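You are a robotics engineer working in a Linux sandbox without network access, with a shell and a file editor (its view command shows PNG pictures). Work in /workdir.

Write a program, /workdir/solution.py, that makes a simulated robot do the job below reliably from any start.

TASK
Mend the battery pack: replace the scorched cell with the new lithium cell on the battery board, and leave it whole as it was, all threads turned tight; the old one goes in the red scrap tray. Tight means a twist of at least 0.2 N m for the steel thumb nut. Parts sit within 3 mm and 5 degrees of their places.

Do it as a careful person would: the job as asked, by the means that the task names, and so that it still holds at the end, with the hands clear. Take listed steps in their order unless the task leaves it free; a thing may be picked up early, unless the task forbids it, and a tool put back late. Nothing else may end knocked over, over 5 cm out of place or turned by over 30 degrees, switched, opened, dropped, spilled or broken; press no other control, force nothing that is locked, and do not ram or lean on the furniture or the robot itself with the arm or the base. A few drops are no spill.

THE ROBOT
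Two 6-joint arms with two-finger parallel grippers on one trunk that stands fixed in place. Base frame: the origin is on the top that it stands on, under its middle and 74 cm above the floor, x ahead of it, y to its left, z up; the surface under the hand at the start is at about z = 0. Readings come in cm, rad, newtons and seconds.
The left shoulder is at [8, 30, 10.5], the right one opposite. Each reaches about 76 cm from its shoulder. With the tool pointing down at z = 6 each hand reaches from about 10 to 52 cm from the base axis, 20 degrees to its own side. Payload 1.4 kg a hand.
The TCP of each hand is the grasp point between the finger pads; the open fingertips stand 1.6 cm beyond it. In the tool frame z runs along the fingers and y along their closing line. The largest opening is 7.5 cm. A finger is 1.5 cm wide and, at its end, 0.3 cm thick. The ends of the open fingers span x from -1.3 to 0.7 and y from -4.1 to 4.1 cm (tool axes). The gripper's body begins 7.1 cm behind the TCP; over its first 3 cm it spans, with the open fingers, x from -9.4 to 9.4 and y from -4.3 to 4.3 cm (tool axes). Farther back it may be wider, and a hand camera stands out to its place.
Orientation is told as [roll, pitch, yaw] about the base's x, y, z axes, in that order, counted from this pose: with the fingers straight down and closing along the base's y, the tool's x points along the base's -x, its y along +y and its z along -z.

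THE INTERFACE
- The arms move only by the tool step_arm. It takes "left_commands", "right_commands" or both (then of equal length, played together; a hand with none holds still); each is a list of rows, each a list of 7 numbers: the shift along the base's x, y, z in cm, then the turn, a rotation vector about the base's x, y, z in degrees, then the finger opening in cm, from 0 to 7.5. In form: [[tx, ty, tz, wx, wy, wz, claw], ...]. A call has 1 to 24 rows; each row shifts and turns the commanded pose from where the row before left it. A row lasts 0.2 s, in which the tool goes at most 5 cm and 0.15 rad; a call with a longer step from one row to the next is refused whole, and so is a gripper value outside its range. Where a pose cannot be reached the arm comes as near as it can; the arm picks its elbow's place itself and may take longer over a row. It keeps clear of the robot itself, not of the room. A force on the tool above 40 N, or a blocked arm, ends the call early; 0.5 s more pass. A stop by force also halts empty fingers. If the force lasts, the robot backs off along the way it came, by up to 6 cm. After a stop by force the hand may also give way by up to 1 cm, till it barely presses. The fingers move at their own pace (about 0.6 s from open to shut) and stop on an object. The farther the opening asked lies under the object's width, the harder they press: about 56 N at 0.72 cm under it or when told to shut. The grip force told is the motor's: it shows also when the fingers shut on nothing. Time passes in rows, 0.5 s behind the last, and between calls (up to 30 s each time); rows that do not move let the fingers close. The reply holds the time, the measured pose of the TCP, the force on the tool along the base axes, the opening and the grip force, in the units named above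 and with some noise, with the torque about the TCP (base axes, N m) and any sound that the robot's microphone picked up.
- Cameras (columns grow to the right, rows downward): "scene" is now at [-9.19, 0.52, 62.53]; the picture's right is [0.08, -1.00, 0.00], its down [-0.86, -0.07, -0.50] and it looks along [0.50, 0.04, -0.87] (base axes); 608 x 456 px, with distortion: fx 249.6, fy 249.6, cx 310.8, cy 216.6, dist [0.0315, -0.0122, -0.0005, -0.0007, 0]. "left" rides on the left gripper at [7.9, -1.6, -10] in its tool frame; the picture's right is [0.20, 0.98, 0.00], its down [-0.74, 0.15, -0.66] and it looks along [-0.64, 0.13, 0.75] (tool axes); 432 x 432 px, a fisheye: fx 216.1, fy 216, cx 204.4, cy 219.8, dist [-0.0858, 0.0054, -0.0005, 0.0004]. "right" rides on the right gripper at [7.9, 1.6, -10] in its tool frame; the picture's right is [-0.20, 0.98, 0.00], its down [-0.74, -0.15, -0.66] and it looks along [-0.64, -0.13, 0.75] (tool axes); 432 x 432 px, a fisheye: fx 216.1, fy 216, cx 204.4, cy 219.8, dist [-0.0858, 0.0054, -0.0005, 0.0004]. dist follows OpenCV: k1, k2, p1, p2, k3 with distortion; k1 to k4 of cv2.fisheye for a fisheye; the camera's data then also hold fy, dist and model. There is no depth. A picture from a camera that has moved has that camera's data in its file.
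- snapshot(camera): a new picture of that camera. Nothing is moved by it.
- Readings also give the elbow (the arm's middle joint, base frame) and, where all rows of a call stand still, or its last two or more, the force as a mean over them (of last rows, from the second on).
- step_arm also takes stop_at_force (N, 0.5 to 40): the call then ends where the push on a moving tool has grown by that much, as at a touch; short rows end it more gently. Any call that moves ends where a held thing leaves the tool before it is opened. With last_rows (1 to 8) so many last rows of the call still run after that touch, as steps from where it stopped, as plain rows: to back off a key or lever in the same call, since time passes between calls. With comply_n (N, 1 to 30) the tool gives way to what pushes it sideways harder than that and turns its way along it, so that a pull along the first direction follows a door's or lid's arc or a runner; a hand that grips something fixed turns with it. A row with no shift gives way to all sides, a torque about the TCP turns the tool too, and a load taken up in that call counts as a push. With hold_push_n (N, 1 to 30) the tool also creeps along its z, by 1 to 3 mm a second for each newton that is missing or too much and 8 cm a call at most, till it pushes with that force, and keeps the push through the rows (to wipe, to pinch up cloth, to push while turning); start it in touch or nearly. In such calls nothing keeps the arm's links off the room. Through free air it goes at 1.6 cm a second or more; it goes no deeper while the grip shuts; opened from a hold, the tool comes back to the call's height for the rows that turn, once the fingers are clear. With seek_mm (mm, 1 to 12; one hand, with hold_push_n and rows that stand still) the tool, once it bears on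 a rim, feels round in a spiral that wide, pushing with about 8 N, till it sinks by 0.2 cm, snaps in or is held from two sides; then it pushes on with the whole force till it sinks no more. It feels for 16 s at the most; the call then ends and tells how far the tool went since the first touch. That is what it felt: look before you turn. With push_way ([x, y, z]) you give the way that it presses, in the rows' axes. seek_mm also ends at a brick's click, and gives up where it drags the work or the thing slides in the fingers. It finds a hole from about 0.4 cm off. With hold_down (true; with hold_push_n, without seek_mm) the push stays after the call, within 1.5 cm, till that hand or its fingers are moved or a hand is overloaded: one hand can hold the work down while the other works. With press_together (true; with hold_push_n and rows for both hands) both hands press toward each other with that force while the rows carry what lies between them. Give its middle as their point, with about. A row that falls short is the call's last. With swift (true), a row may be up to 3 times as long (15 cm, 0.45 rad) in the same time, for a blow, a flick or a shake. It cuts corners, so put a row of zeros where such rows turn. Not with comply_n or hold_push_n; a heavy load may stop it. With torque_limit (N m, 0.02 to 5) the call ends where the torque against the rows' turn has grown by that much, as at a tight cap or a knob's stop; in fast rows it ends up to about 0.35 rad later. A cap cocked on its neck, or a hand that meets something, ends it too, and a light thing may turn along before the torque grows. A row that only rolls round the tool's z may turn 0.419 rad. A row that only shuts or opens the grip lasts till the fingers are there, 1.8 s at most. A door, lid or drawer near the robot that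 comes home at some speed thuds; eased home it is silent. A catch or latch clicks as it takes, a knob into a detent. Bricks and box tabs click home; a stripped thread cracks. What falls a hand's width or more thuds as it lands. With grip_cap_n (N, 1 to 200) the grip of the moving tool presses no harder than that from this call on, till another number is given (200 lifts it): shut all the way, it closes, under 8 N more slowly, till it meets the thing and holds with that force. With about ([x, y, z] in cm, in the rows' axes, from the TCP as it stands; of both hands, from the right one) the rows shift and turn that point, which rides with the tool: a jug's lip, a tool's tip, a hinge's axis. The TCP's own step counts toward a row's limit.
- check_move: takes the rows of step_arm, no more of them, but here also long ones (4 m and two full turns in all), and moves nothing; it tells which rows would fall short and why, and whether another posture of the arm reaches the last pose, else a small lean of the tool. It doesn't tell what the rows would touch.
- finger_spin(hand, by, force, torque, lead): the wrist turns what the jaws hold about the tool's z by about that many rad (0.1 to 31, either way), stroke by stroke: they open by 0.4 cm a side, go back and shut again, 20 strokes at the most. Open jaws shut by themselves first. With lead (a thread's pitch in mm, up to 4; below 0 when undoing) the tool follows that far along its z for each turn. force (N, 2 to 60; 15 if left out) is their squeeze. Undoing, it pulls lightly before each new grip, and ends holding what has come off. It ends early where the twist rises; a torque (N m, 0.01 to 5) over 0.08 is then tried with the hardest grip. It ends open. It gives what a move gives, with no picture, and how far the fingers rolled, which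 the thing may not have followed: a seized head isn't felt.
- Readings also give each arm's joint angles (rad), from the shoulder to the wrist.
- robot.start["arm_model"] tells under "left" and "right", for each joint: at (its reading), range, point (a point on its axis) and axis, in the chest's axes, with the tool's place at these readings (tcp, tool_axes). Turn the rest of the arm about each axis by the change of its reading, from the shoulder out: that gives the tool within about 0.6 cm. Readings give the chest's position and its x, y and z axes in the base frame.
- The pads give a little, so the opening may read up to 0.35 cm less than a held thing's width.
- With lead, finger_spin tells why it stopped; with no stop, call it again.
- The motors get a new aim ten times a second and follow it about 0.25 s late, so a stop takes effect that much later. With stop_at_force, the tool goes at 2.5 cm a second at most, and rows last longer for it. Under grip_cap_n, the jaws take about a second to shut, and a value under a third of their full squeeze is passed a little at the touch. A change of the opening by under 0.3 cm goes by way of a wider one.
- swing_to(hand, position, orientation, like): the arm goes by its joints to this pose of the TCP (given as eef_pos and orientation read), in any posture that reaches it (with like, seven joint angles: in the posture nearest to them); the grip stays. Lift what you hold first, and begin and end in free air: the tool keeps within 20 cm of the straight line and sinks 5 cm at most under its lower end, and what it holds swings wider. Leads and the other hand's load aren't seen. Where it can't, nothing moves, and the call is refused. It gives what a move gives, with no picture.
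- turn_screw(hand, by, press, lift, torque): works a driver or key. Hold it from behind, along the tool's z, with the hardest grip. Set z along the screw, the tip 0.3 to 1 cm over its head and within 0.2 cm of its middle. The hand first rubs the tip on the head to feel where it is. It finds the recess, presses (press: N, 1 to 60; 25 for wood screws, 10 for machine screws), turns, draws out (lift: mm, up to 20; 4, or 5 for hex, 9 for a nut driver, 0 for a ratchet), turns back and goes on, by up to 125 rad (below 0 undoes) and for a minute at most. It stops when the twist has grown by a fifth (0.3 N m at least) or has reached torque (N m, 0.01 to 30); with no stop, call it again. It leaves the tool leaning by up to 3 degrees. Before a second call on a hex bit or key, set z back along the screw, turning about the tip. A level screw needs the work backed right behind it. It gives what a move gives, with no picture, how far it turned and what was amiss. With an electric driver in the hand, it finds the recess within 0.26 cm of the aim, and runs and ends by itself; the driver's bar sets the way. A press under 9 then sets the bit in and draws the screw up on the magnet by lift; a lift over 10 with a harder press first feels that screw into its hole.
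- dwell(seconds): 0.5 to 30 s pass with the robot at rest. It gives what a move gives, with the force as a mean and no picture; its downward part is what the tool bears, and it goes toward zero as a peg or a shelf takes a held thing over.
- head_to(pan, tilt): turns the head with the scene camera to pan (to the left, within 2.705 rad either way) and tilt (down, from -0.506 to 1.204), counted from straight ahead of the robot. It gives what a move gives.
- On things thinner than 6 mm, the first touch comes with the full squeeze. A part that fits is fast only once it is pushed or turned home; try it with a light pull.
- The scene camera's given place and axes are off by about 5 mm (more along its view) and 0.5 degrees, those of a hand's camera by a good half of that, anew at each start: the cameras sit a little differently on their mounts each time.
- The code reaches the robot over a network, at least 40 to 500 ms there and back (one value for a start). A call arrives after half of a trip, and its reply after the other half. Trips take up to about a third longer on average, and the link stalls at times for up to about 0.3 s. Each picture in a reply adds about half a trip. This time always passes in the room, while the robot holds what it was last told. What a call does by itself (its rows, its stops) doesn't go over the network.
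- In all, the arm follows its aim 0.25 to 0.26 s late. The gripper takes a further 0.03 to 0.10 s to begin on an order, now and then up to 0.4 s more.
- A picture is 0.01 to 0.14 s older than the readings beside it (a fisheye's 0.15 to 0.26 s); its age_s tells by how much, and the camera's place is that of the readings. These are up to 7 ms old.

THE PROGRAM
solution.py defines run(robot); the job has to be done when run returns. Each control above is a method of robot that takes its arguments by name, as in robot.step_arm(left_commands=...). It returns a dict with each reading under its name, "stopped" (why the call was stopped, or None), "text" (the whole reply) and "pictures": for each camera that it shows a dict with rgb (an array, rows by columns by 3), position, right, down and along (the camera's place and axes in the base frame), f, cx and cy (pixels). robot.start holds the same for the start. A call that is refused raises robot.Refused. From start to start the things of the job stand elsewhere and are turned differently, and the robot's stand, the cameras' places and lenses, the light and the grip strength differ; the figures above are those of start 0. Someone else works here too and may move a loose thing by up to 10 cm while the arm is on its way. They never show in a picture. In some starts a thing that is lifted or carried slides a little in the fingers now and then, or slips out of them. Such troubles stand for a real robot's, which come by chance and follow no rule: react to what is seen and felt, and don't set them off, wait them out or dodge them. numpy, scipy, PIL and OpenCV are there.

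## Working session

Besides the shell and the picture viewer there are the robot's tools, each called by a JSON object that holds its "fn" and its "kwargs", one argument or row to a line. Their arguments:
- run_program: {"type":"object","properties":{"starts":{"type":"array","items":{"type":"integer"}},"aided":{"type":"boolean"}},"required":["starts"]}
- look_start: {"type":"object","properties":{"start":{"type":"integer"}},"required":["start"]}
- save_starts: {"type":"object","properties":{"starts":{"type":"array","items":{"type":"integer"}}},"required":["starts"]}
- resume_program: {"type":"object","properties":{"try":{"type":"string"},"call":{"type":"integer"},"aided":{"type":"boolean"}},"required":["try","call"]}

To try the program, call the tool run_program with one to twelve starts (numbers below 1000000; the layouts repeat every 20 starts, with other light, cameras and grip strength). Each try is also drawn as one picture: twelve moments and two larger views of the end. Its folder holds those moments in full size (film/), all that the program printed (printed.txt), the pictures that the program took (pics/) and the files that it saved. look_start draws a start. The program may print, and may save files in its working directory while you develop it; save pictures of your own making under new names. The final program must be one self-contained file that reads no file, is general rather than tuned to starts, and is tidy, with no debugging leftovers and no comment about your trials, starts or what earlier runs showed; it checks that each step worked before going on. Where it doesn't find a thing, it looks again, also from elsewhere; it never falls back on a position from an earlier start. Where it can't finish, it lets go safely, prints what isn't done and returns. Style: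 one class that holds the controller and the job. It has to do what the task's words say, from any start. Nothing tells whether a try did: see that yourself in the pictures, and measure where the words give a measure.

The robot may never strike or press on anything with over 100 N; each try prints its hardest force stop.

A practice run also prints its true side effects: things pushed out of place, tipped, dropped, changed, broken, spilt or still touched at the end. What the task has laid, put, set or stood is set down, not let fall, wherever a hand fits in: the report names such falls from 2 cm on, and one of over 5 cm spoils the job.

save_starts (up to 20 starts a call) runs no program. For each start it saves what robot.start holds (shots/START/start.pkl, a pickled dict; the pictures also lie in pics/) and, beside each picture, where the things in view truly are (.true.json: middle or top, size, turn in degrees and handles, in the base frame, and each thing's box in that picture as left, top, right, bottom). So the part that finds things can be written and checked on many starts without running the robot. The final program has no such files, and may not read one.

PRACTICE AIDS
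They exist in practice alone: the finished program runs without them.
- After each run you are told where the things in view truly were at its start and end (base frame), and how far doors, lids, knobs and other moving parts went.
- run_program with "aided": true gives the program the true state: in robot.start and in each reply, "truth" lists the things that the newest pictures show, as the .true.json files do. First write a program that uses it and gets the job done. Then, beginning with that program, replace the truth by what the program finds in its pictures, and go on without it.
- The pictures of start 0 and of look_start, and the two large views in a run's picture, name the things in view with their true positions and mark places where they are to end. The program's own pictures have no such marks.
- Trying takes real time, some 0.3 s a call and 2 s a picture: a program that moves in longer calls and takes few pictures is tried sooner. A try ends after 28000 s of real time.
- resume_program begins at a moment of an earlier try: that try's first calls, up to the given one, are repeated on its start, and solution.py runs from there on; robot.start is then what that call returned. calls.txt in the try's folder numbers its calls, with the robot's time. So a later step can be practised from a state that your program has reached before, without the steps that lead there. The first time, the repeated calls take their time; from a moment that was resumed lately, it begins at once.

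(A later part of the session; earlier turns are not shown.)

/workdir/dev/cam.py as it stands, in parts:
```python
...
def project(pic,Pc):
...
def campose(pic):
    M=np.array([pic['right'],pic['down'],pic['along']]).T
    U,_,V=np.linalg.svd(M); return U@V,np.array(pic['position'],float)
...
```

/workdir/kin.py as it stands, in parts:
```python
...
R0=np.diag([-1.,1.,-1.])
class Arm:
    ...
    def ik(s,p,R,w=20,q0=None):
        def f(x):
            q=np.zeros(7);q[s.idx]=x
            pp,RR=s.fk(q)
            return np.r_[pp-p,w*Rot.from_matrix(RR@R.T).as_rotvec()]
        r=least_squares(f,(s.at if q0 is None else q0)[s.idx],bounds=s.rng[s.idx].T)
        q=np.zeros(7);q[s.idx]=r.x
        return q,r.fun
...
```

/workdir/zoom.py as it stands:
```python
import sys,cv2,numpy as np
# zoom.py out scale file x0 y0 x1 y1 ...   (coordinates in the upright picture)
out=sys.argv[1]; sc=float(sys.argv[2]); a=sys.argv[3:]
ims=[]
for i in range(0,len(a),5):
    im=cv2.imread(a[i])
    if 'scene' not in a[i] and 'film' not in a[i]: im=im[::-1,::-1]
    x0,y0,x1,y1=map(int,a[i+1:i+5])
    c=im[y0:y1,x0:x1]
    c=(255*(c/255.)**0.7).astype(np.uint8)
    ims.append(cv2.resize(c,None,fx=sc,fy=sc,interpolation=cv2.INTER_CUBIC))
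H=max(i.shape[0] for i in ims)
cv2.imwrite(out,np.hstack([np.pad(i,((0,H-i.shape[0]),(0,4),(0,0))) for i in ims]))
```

View /workdir/v/m.png

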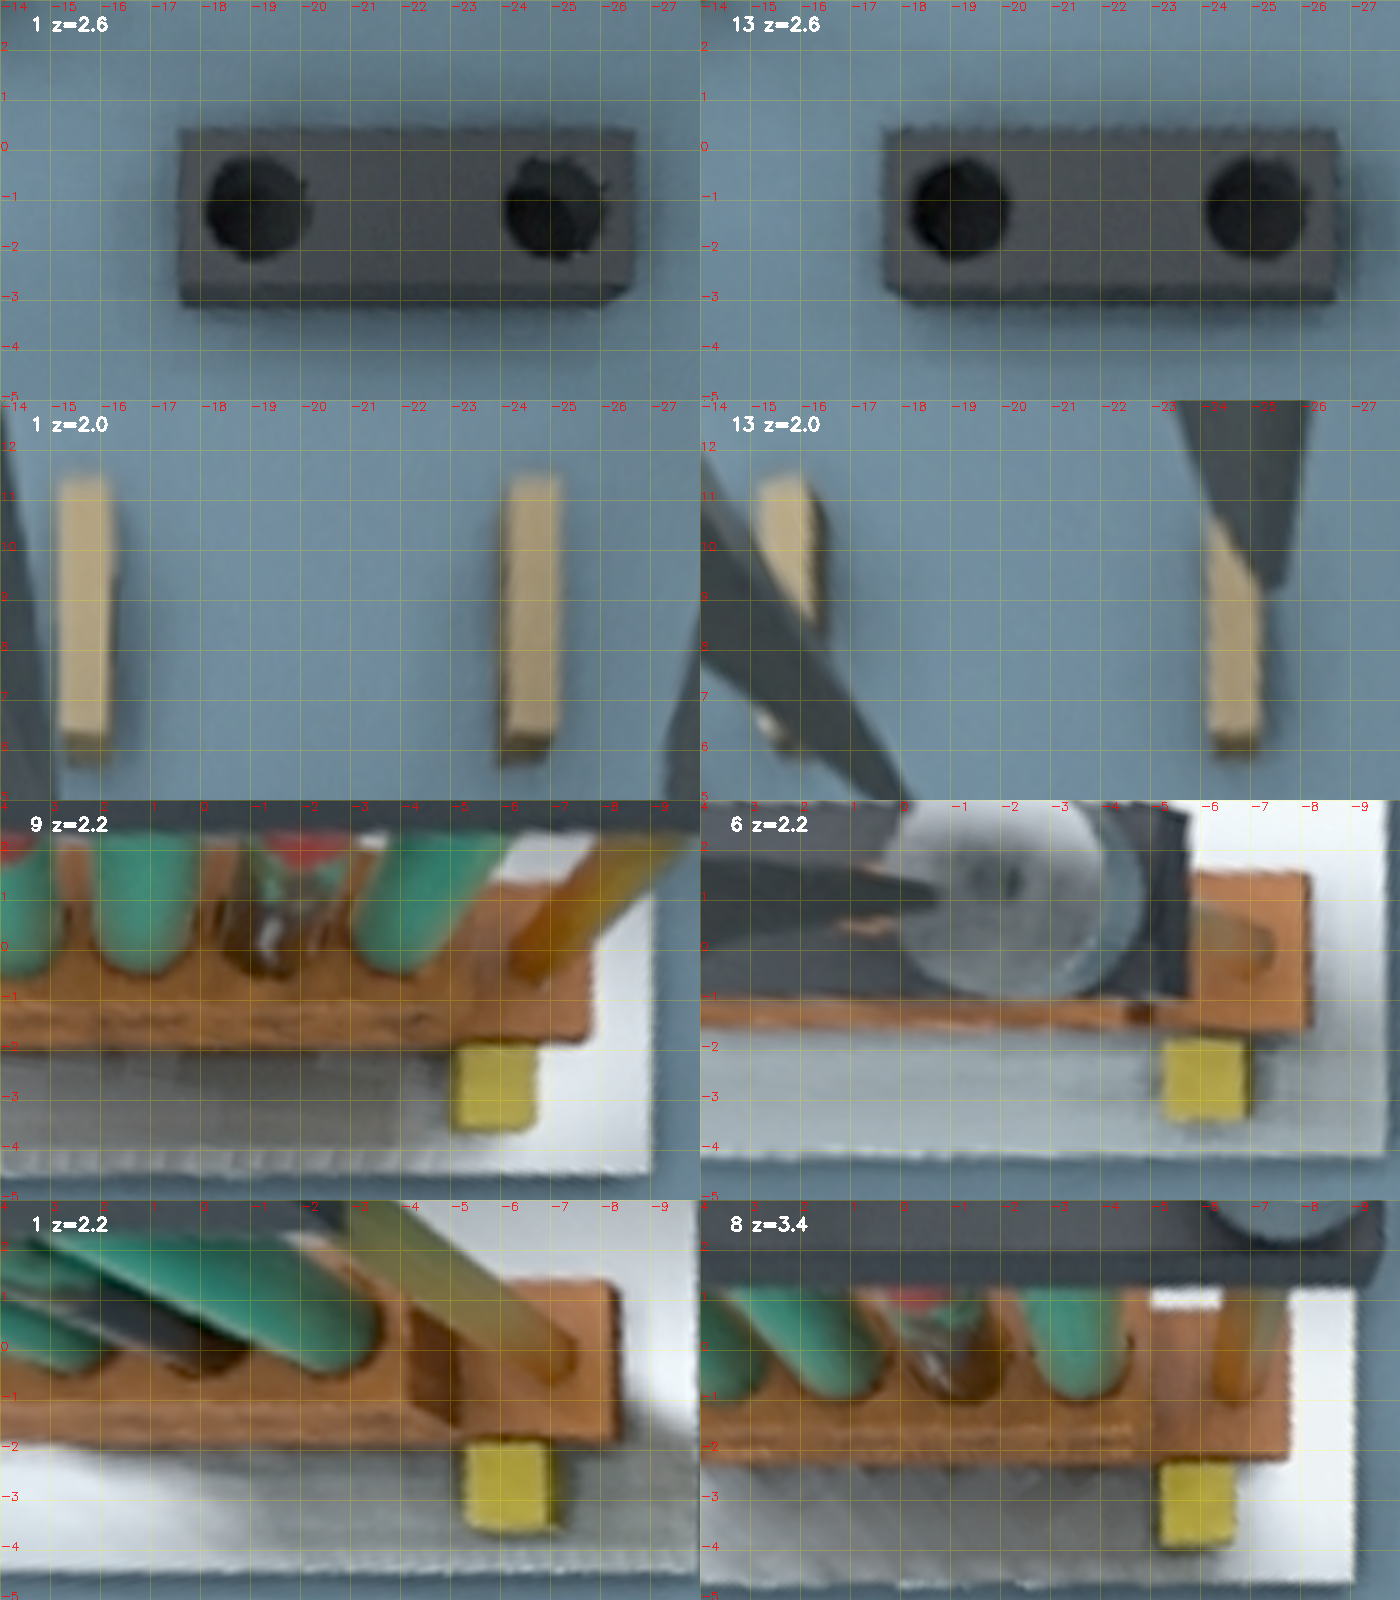

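```bash
cd /workdir; cat > solution.py <<'EOF'
import numpy as np, pickle, os, time, sys
sys.path.insert(0,'/workdir')
from kin import *
def run(robot):
    log=[]
    st=robot.start
    arms={h:Arm(st,h) for h in('left','right')}
    cmd={h:[np.array(st[h+'_eef_pos']),Rot.from_euler('xyz',st[h+'_orientation'])] for h in('left','right')}
    def move(h,p,e,claw=4.0,still=2):
        p=np.array(p,float)
        R=Rot.from_euler('xyz',e,degrees=True)
        q,e=arms[h].ik(p,R.as_matrix()@R0)
        d=p-cmd[h][0]; w=(R*cmd[h][1].inv()).as_rotvec()
        n=int(max(1,np.ceil(np.linalg.norm(d)/3),np.ceil(np.linalg.norm(w)/0.14)))
        rows=[list(d/n)+list(np.degrees(w)/n)+[claw]]*n+[[0]*6+[claw]]*still
        r=robot.step_arm(**{h+'_commands':rows})
        cmd[h]=[p,R]
        print(h,p.round(2),'->',(r[h+'_eef_pos']-p).round(2),r[h+'_contact_force'],(1000*(r[h+'_joint angles']-q)).round()[[0,1,3,4,5,6]],q[[0,1,3,4,5,6]].round(3),r['stopped'],r[h+'_gripper_width'], 'reach' in r['text'])
        return r
    def snap(h,r0):
        r=robot.snapshot(camera=h); log.append((h,r0,r))
        return r
    h='right'
    for c in (7.5,6,4.5,3,1.5,0):
        snap(h,move(h,[30,-25,12],[0,0,0],c,4))
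    for k in range(3):
        for s in list(np.arange(.1,.85,.1))+list(np.arange(.7,-.85,-.1))+list(np.arange(-.7,.05,.1)):
            p=np.array([30,-25,12.]); p[k]+=s
            move(h,p,[0,0,0],0,0)
    r0=move('right',[28,-8,17],[0,-5,0],3,3)
    move('left',[30,20,20],[0,-10,0])
    r0=move('left',[30,5,17],[-45,0,0]); snap('left',r0)
    r0=move('left',[30,0,17],[-60,0,0]); snap('left',r0)
    snap('scene',r0)
    pickle.dump(log,open('log.pkl','wb'))
EOF
```

```text
(no output)
```

{"fn": "run_program", "kwargs": {
  "starts": [9]
}}

```text
start 9: the program ran to its end; ended at 100 s after 115 calls; force stops 0; side effects: none; picture: runs/004_start9/film.png
truly, at the start (base frame, cm): lithium cell middle [27.0, 5.6, 5.5], turned -90.0 degrees; lithium cell middle [27.0, 3.2, 5.5], turned -90.0 degrees; lithium cell middle [17.1, -17.5, 4.3], turned -125.0 degrees; lithium cell middle [27.0, -1.6, 5.5], turned -90.0 degrees; contact bar middle [27.0, 2.0, 9.2], turned -90.0 degrees; steel thumb nut middle [27.0, 8.8, 10.4], turned -90.0 degrees; steel thumb nut middle [27.0, -4.8, 10.4], turned -90.0 degrees; scorched cell middle [27.0, 0.8, 5.5], turned -90.0 degrees; scrap top [28.0, 26.0, 1.4], turned -90.0 degrees; red scrap tray middle [28.0, 26.0, 2.4], turned -90.0 degrees; battery leaflet middle [60.1, 6.4, 13.3], turned -88.0 degrees; battery board middle [30.0, 2.0, 1.3], turned -90.0 degrees; cell holder middle [27.0, 2.0, 5.8], turned -90.0 degrees
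truly, at the end (base frame, cm): lithium cell middle [27.0, 5.6, 5.5], turned -90.0 degrees; lithium cell middle [27.0, 3.2, 5.5], turned -90.0 degrees; lithium cell middle [17.1, -17.5, 4.3], turned -125.0 degrees; lithium cell middle [27.0, -1.6, 5.5], turned -90.0 degrees; contact bar middle [27.0, 2.0, 9.2], turned -90.0 degrees; steel thumb nut middle [27.0, 8.8, 10.4], turned -90.0 degrees; steel thumb nut middle [27.0, -4.8, 10.4], turned -90.0 degrees; scorched cell middle [27.0, 0.8, 5.5], turned -90.0 degrees; scrap top [28.0, 26.0, 1.4], turned -90.0 degrees; cell holder middle [27.0, 2.0, 5.8], turned -90.0 degrees; battery board middle [30.0, 2.0, 1.3], turned -90.0 degrees; red scrap tray middle [28.0, 26.0, 2.4], turned -90.0 degrees; battery leaflet middle [60.1, 6.4, 13.3], turned -88.0 degrees
86 1.571 0.174] None 0.0 False
right [ 30.  -25.   11.6] -> [0.12 0.06 0.57] [-0.4, 0.0, 1.7] [ -1.  -8. -17.  11.  -5.  -3.] [0.174 0.062 1.797 1.282 1.571 0.174] None 0.0 False
right [ 30.  -25.   11.5] -> [0.11 0.03 0.56] [0.4, -0.2, 1.0] [ -1.  -6. -16.  12.  -5.  -3.] [0.174 0.062 1.801 1.278 1.571 0.174] None 0.0 False
right [ 30.  -25.   11.4] -> [0.03 0.08 0.57] [0.5, 0.0, 1.3] [ -1.  -9. -14.  14.  -5.  -3.] [0.174 0.063 1.805 1.274 1.571 0.174] None 0.0 False
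right [ 30.  -25.   11.3] -> [0.05 0.06 0.56] [1.0, -1.2, 0.8] [ -1.  -9. -16.  13.  -5.  -3.] [0.174 0.063 1.808 1.27  1.571 0.174] None 0.0 False
right [ 30.  -25.   11.2] -> [0.07 0.07 0.58] [-0.4, -0.7, 0.6] [ -1.  -7. -16.  13.  -5.  -3.] [0.174 0.063 1.812 1.266 1.571 0.174] None 0.0 False
right [ 30.  -25.   11.3] -> [0.07 0.07 0.47] [0.1, 0.3, 0.3] [ -1.  -7. -12.   9.  -5.  -3.] [0.174 0.063 1.808 1.27  1.571 0.174] None 0.0 False
right [ 30.  -25.   11.4] -> [0.06 0.06 0.37] [-0.8, 0.1, 0.1] [-1. -7. -9.  5. -5. -3.] [0.174 0.063 1.805 1.274 1.571 0.174] None 0.0 False
right [ 30.  -25.   11.5] -> [0.04 0.06 0.27] [-1.1, -0.8, 0.0] [-1. -6. -5.  3. -5. -3.] [0.174 0.062 1.801 1.278 1.571 0.174] None 0.0 False
right [ 30.  -25.   11.6] -> [0.03 0.04 0.18] [-0.2, 0.3, 0.1] [-3. -6. -1. -1. -5. -3.] [0.174 0.062 1.797 1.282 1.571 0.174] None 0.0 False
right [ 30.  -25.   11.7] -> [0.03 0.03 0.08] [-0.9, -0.5, -0.7] [-3. -6.  3. -5. -5. -3.] [0.174 0.062 1.793 1.286 1.571 0.174] None 0.0 False
right [ 30.  -25.   11.8] -> [ 0.01  0.   -0.01] [-0.4, -0.2, -1.0] [-3. -6.  7. -7. -5. -3.] [0.174 0.062 1.789 1.29  1.571 0.174] None 0.0 False
right [ 30.  -25.   11.9] -> [-0.04  0.02 -0.09] [-0.2, -0.8, 0.3] [-1. -6. 10. -9. -5. -3.] [0.174 0.062 1.786 1.294 1.571 0.174] None 0.0 False
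right [ 30. -25.  12.] -> [-0.14  0.01 -0.16] [-0.8, -0.4, -0.1] [-1. -6. 12. -8. -5. -3.] [0.174 0.062 1.782 1.298 1.571 0.174] None 0.0 False
right [28. -8. 17.] -> [-0.16 -0.17  0.12] [-2.1, -2.4, -1.3] [ -7. -16.  14.  -6. -15. -12.] [0.723 0.232 1.374 1.47  1.628 0.721] None 2.99 False
left [30. 20. 20.] -> [ 0.67 -0.07  0.13] [1.7, 0.3, 0.7] [-10.  16. -21.  -8.  -7. -18.] [0.375 0.003 1.505 1.472 1.634 0.369] None 3.98 False
left [30.  5. 17.] -> [0.2  0.21 0.35] [0.7, 0.3, 1.3] [ -1.  -8. -13.  11.  17.  -7.] [0.436 0.048 1.814 0.879 0.875 0.583] None 3.98 False
left [30.  0. 17.] -> [0.36 0.26 0.07] [1.4, 0.1, 1.2] [ -6.  -6.  -6.  14.  19. -13.] [0.502 0.043 2.003 0.4   0.709 0.832] None 3.98 False
```

```bash
cd /workdir; sed -n '6,70p' runs/004_start9/printed.txt | sed -e 's/None.*//' -e 's/right//' | awk -F'[' '{print $2,$3,$5}' | tr -s ' ' | paste - - ; P=runs/004_start9/pics; ls $P/*png; L=($(ls $P/*_left.png)); Rr=($(ls $P/*_right.png)); python3 zoom.py v/z.png 2 ${L[1]} 0 0 432 432 ${L[2]} 0 0 432 432; python3 zoom.py v/z2.png 4 ${Rr[1]} 80 100 350 280 ${Rr[6]} 140 100 290 280
```

```text
 30. -25. 12.] -> 0.08 -0.22 -0.42] -10. 13. 3. -5. -7. -15.] 	 30.1 -25. 12. ] -> -0.04 -0.2 -0.42] -10. 10. 7. -5. -7. -15.] 
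 30.2 -25. 12. ] -> -0.14 -0.2 -0.43] -9. 6. 11. -5. -7. -14.] 	 30.3 -25. 12. ] -> -0.23 -0.19 -0.43] -8. 2. 15. -6. -7. -13.] 
 30.4 -25. 12. ] -> -0.34 -0.19 -0.43] -8. 0. 19. -6. -7. -13.] 	 30.5 -25. 12. ] -> -0.34 -0.18 -0.37] -7. -3. 20. -6. -7. -12.] 
 30.6 -25. 12. ] -> -0.26 -0.13 -0.2 ] -7. -7. 17. -7. -7. -12.] 	 30.7 -25. 12. ] -> -0.34 -0.12 -0.2 ] -6. -11. 19. -7. -7. -11.] 
 30.8 -25. 12. ] -> -0.29 -0.1 -0.16] -5. -11. 18. -7. -7. -11.] 	 30.7 -25. 12. ] -> -0.17 -0.07 -0.13] -6. -8. 14. -7. -7. -6.] 
 30.6 -25. 12. ] -> -0.07 -0.05 -0.12] -5. -4. 10. -7. -7. -7.] 	 30.5 -25. 12. ] -> 0.03 -0.03 -0.13] -5. -0. 4. -6. -7. -5.] 
 30.4 -25. 12. ] -> 0.13 -0.02 -0.12] -6. 3. 0. -6. -7. -6.] 	 30.3 -25. 12. ] -> 0.22 0.02 -0.11] -4. 6. -4. -6. -7. -4.] 
 30.2 -25. 12. ] -> 0.31 0.06 -0.07] -4. 10. -8. -5. -7. -4.] 	 30.1 -25. 12. ] -> 0.4 0.06 -0.07] -5. 14. -12. -5. -7. -5.] 
 30. -25. 12.] -> 0.5 0.06 -0.07] -5. 17. -16. -3. -7. -5.] 	 29.9 -25. 12. ] -> 0.58 0.05 -0.07] -6. 21. -20. -3. -7. -6.] 
 29.8 -25. 12. ] -> 0.49 0.03 -0.26] -6. 25. -15. -2. -7. -6.] 	 29.7 -25. 12. ] -> 0.48 0.02 -0.22] -7. 23. -16. -2. -7. -7.] 
 29.6 -25. 12. ] -> 0.43 0. -0.25] -8. 23. -13. -2. -7. -8.] 	 29.5 -25. 12. ] -> 0.5 -0.01 -0.2 ] -8. 23. -16. -2. -7. -8.] 
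 29.4 -25. 12. ] -> 0.5 0. -0.17] -7. 24. -16. -2. -7. -7.] 	 29.3 -25. 12. ] -> 0.36 -0.02 -0.19] -7. 20. -11. -2. -7. -7.] 
 29.2 -25. 12. ] -> 0.3 -0.07 -0.2 ] -8. 19. -8. -1. -7. -8.] 	 29.3 -25. 12. ] -> 0.18 -0.07 -0.19] -7. 15. -4. -2. -7. -7.] 
 29.4 -25. 12. ] -> 0.08 -0.07 -0.2 ] -7. 12. -0. -2. -7. -7.] 	 29.5 -25. 12. ] -> -0.02 -0.06 -0.21] -6. 8. 4. -2. -7. -6.] 
 29.6 -25. 12. ] -> -0.1 -0.07 -0.22] -6. 4. 7. -2. -7. -6.] 	 29.7 -25. 12. ] -> -0.21 -0.06 -0.22] -5. 1. 11. -2. -7. -5.] 
 29.8 -25. 12. ] -> -0.29 -0.05 -0.23] -4. -3. 15. -4. -7. -4.] 	 29.9 -25. 12. ] -> -0.4 -0.05 -0.22] -4. -7. 19. -3. -7. -4.] 
 30. -25. 12.] -> -0.33 -0.01 -0.09] -3. -11. 16. -3. -7. -3.] 	 30. -24.9 12. ] -> -0.27 -0.09 -0.07] -5. -11. 15. -3. -7. -7.] 
 30. -24.8 12. ] -> -0.27 -0.13 -0.07] -6. -12. 16. -5. -7. -6.] 	 30. -24.7 12. ] -> -0.28 -0.16 -0.06] -8. -13. 16. -5. -7. -8.] 
 30. -24.6 12. ] -> -0.31 -0.12 -0.08] -5. -12. 17. -5. -7. -6.] 	 30. -24.5 12. ] -> -0.34 -0.01 -0.08] -3. -13. 16. -5. -7. -3.] 
 30. -24.4 12. ] -> -0.33 -0.04 -0.05] -3. -14. 17. -5. -7. -3.] 	 30. -24.3 12. ] -> -0.33 -0.11 -0.05] -6. -15. 17. -5. -7. -4.] 
 30. -24.2 12. ] -> -0.33 -0.18 -0.09] -7. -15. 18. -5. -7. -7.] 	 30. -24.3 12. ] -> -0.32 -0.08 -0.09] -4. -15. 17. -5. -7. -4.] 
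 30. -24.4 12. ] -> -0.32 0.01 -0.08] -3. -14. 17. -5. -7. -1.] 	 30. -24.5 12. ] -> -0.3 0.07 -0.08] 1. -13. 14. -5. -7. 3.] 
 30. -24.6 12. ] -> -0.29 0.15 -0.05] 2. -10. 13. -5. -7. 6.] 	 30. -24.7 12. ] -> -0.28 0.18 -0.07] 4. -10. 12. -5. -7. 8.] 
 30. -24.8 12. ] -> -0.26 0.24 -0.07] 6. -9. 12. -5. -7. 11.] 	 30. -24.9 12. ] -> -0.26 0.33 -0.07] 9. -8. 11. -5. -7. 14.] 
 30. -25. 12.] -> -0.28 0.39 -0.02] 11. -10. 10. -3. -7. 16.] 	 30. -25.1 12. ] -> -0.22 0.37 -0.03] 9. -7. 9. -3. -7. 16.] 
 30. -25.2 12. ] -> -0.21 0.44 -0.02] 11. -6. 9. -3. -7. 18.] 	 30. -25.3 12. ] -> -0.21 0.53 -0.01] 14. -8. 8. -3. -7. 19.] 
 30. -25.4 12. ] -> -0.15 0.4 -0.02] 11. -7. 8. -3. -7. 16.] 	 30. -25.5 12. ] -> -0.16 0.4 -0.02] 9. -6. 6. -3. -7. 16.] 
 30. -25.6 12. ] -> -0.15 0.45 -0.02] 12. -4. 5. -3. -7. 15.] 	 30. -25.7 12. ] -> -0.09 0.39 -0.02] 11. -3. 5. -3. -7. 16.] 
 30. -25.8 12. ] -> -0.08 0.45 -0.01] 12. -5. 4. -3. -7. 17.] 	 30. -25.7 12. ] -> -0.07 0.3 0.01] 7. -5. 5. -3. -5. 12.] 
 30. -25.6 12. ] -> -0.07 0.22 0.01] 3. -4. 5. -3. -7. 8.] 	 30. -25.5 12. ] -> -0.09 0.15 -0.01] 2. -4. 6. -3. -7. 5.] 
 30. -25.4 12. ] -> -0.08 0.14 -0.01] 2. -5. 7. -5. -7. 4.] 	 30. -25.3 12. ] -> -0.09 0.07 0.01] 0. -6. 7. -3. -7. 0.] 
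 30. -25.2 12. ] -> -0.08 -0.01 0.01] -3. -6. 8. -5. -7. -3.] 	 30. -25.1 12. ] -> -0.1 -0.12 0. ] -7. -7. 8. -3. -7. -7.] 
 30. -25. 12.] -> -0.1 -0.21 0. ] -10. -8. 9. -3. -7. -10.] 	
runs/004_start9/pics/000_left.png
runs/004_start9/pics/000_right.png
runs/004_start9/pics/000_scene.png
runs/004_start9/pics/002_right.png
runs/004_start9/pics/004_right.png
runs/004_start9/pics/007_right.png
runs/004_start9/pics/009_right.png
runs/004_start9/pics/011_right.png
runs/004_start9/pics/014_right.png
runs/004_start9/pics/129_left.png
runs/004_start9/pics/131_left.png
runs/004_start9/pics/132_scene.png
```

View /workdir/v/z.png

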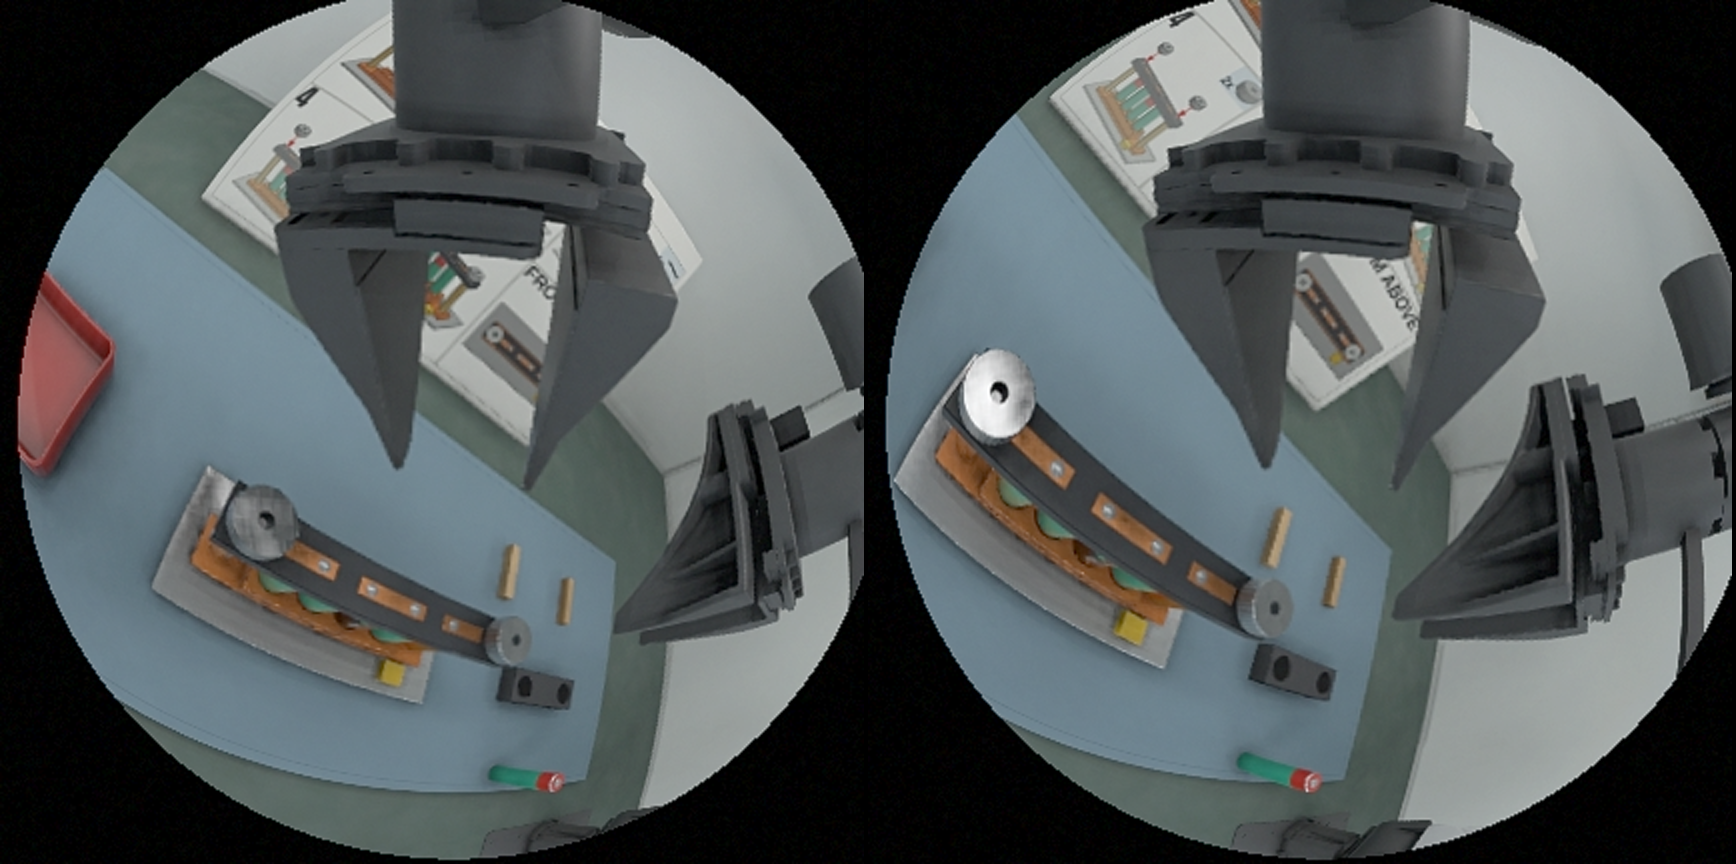

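View /workdir/v/z2.png

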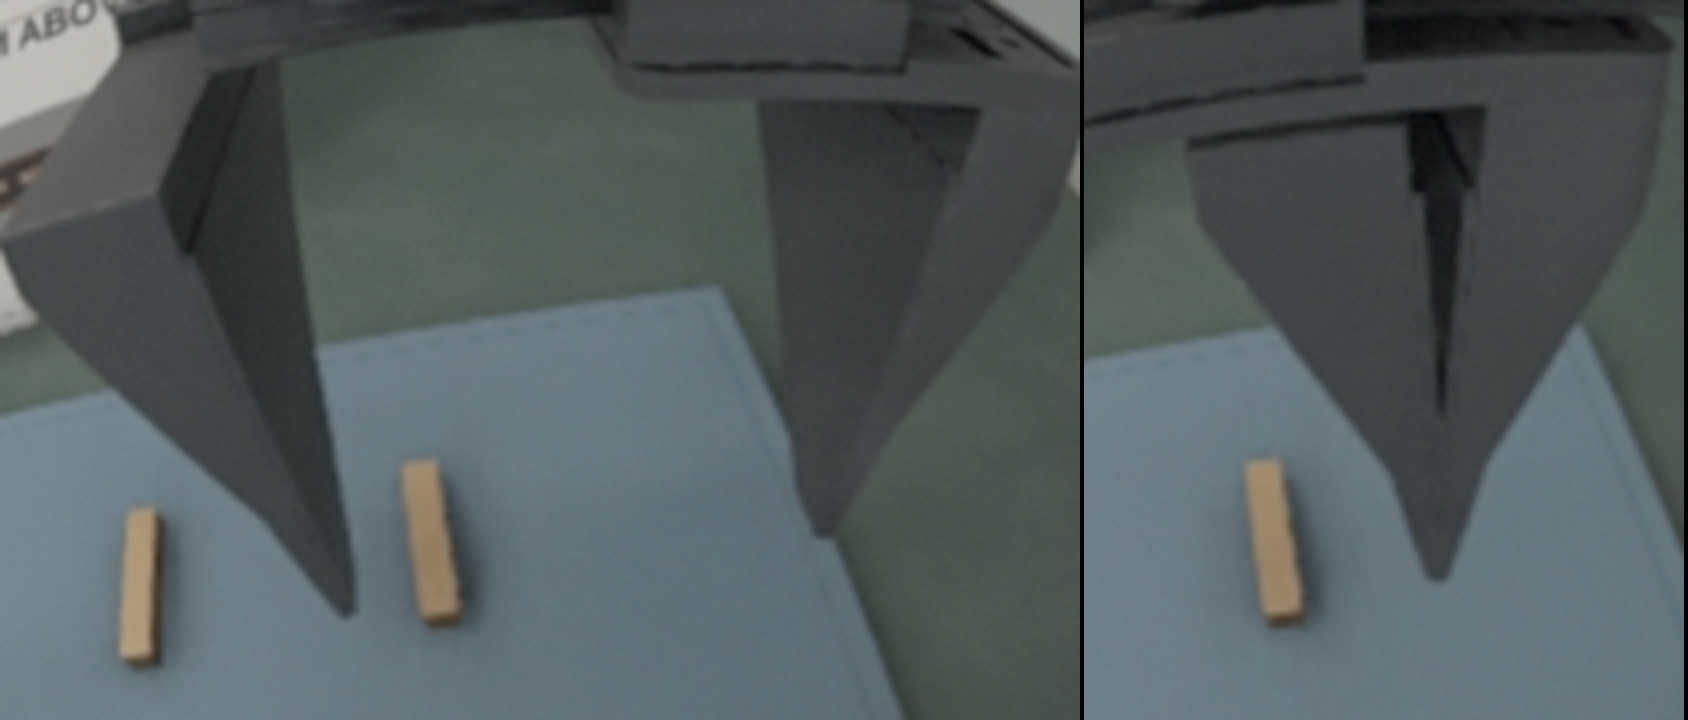

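```bash
cd /workdir; cat > dev/t4.py <<'EOF'
import sys; sys.path.insert(0,'/workdir/dev'); sys.path.insert(0,'/workdir')
from cam import *
np.set_printoptions(suppress=True,linewidth=200)
# nominal mounts from all starts
for h in('left','right'):
    A=[];B=[]
    for s in range(20):
        d=pickle.load(open(f'/workdir/shots/{s}/start.pkl','rb'))
        R,t=campose(d['pictures'][h]); Rt=Rot.from_euler('xyz',d[h+'_orientation']).as_matrix()@R0
        A.append(Rt.T@(t-d[h+'_eef_pos'])); B.append(Rot.from_matrix(Rt.T@R).as_rotvec())
    print(h,np.mean(A,0),np.std(A,0),np.mean(B,0),np.std(B,0)); print(Rot.from_rotvec(np.mean(B,0)).as_matrix().T)
    print([ (pickle.load(open(f'/workdir/shots/{s}/start.pkl','rb'))['pictures'][h]['cx']) for s in range(5)])
log=pickle.load(open('/workdir/runs/004_start9/log.pkl','rb'))
Rm=Rot.from_rotvec(np.mean(B,0)).as_matrix(); tm=np.mean(A,0)
phi=np.radians(np.arange(28,75,.1)); tp=np.arange(-.8,.5,.002)
ims=[]
for h,r0,r in log[:6]:
    pic=r['pictures'][h]
    D=np.stack(np.broadcast_arrays(-np.sin(phi)[:,None],tp[None],np.cos(phi)[:,None]),-1)
    uv=project(pic,D@Rm).astype(np.float32)
    ims.append(cv2.remap(pic['rgb'],uv[...,0],uv[...,1],cv2.INTER_CUBIC)); print(r0[h+'_gripper_width'])
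cv2.imwrite('/workdir/v/m.png',np.vstack([np.hstack(ims[:3]),np.hstack(ims[3:])])[:,:,::-1])
W=np.array([r0['right_gripper_width'] for h,r0,r in log[:6]])/2
res={}
for i in range(len(phi)):
    E=[]
    for im in ims[:5]:
        row=im[i].astype(float); g=row[:,1]+row[:,2]-2*row[:,0]
        dark=cv2.GaussianBlur((g/(row.sum(1)+1))[None].astype(np.float32),(0,0),3)[0]<0.085
        lab=np.diff(np.r_[0,dark,0]); a=np.where(lab==1)[0]; b=np.where(lab==-1)[0]
        k=(a>5)&(b<len(tp)-5)&(b-a>4); a=a[k];b=b[k]
        if len(a)!=2: break
        e=[]
        gr=np.linalg.norm(np.gradient(cv2.GaussianBlur(row[None],(0,0),1.0)[0],axis=0),axis=1)
        for j in(a[0],b[0],a[1],b[1]):
            j=j-5+gr[j-5:j+6].argmax(); w=gr[j-3:j+4]**2; e.append((tp[j-3:j+4]*w).sum()/w.sum())
        E.append(e)
    if len(E)<5 or i%5: continue
    E=np.array(E); o=[]
    for k,sg in enumerate((-1,-1,1,1)):
        n=5 if k!=2 else 3
        c=np.polyfit(sg*W[:n],E[:n,k],1); rho=1/c[0]
        o+=[tm[0]-rho*np.sin(phi[i]),c[1]*rho+tm[1],tm[2]+rho*np.cos(phi[i])]
    print(np.degrees(phi[i]).round(1),np.round(o,2))
EOF
python3 dev/t4.py
```

```text
left [ 7.87690044 -1.62377932 -9.84177938] [0.03197132 0.02565473 0.02446405] [-0.5992378  -0.48801118  1.30428276] [0.00146535 0.00133693 0.00095467]
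[[ 0.20240712  0.97930146 -0.00002893]
 [-0.73875812  0.15267097 -0.65645108]
 [-0.64285909  0.13289175  0.7543686 ]]
[204.4, 204.4, 204.4, 204.4, 204.4]
right [ 7.87188066  1.62504615 -9.99944835] [0.03354002 0.04214657 0.01874372] [-0.51513225 -0.63207239  1.69046359] [0.00151575 0.00115208 0.00095305]
[[-0.20326313  0.97912398 -0.00056932]
 [-0.73855809 -0.15370408 -0.65643507]
 [-0.64281883 -0.13300858  0.75438231]]
[204.4, 204.4, 204.4, 204.4, 204.4]
7.5
6.0
4.5
2.99
1.48
0.0
```

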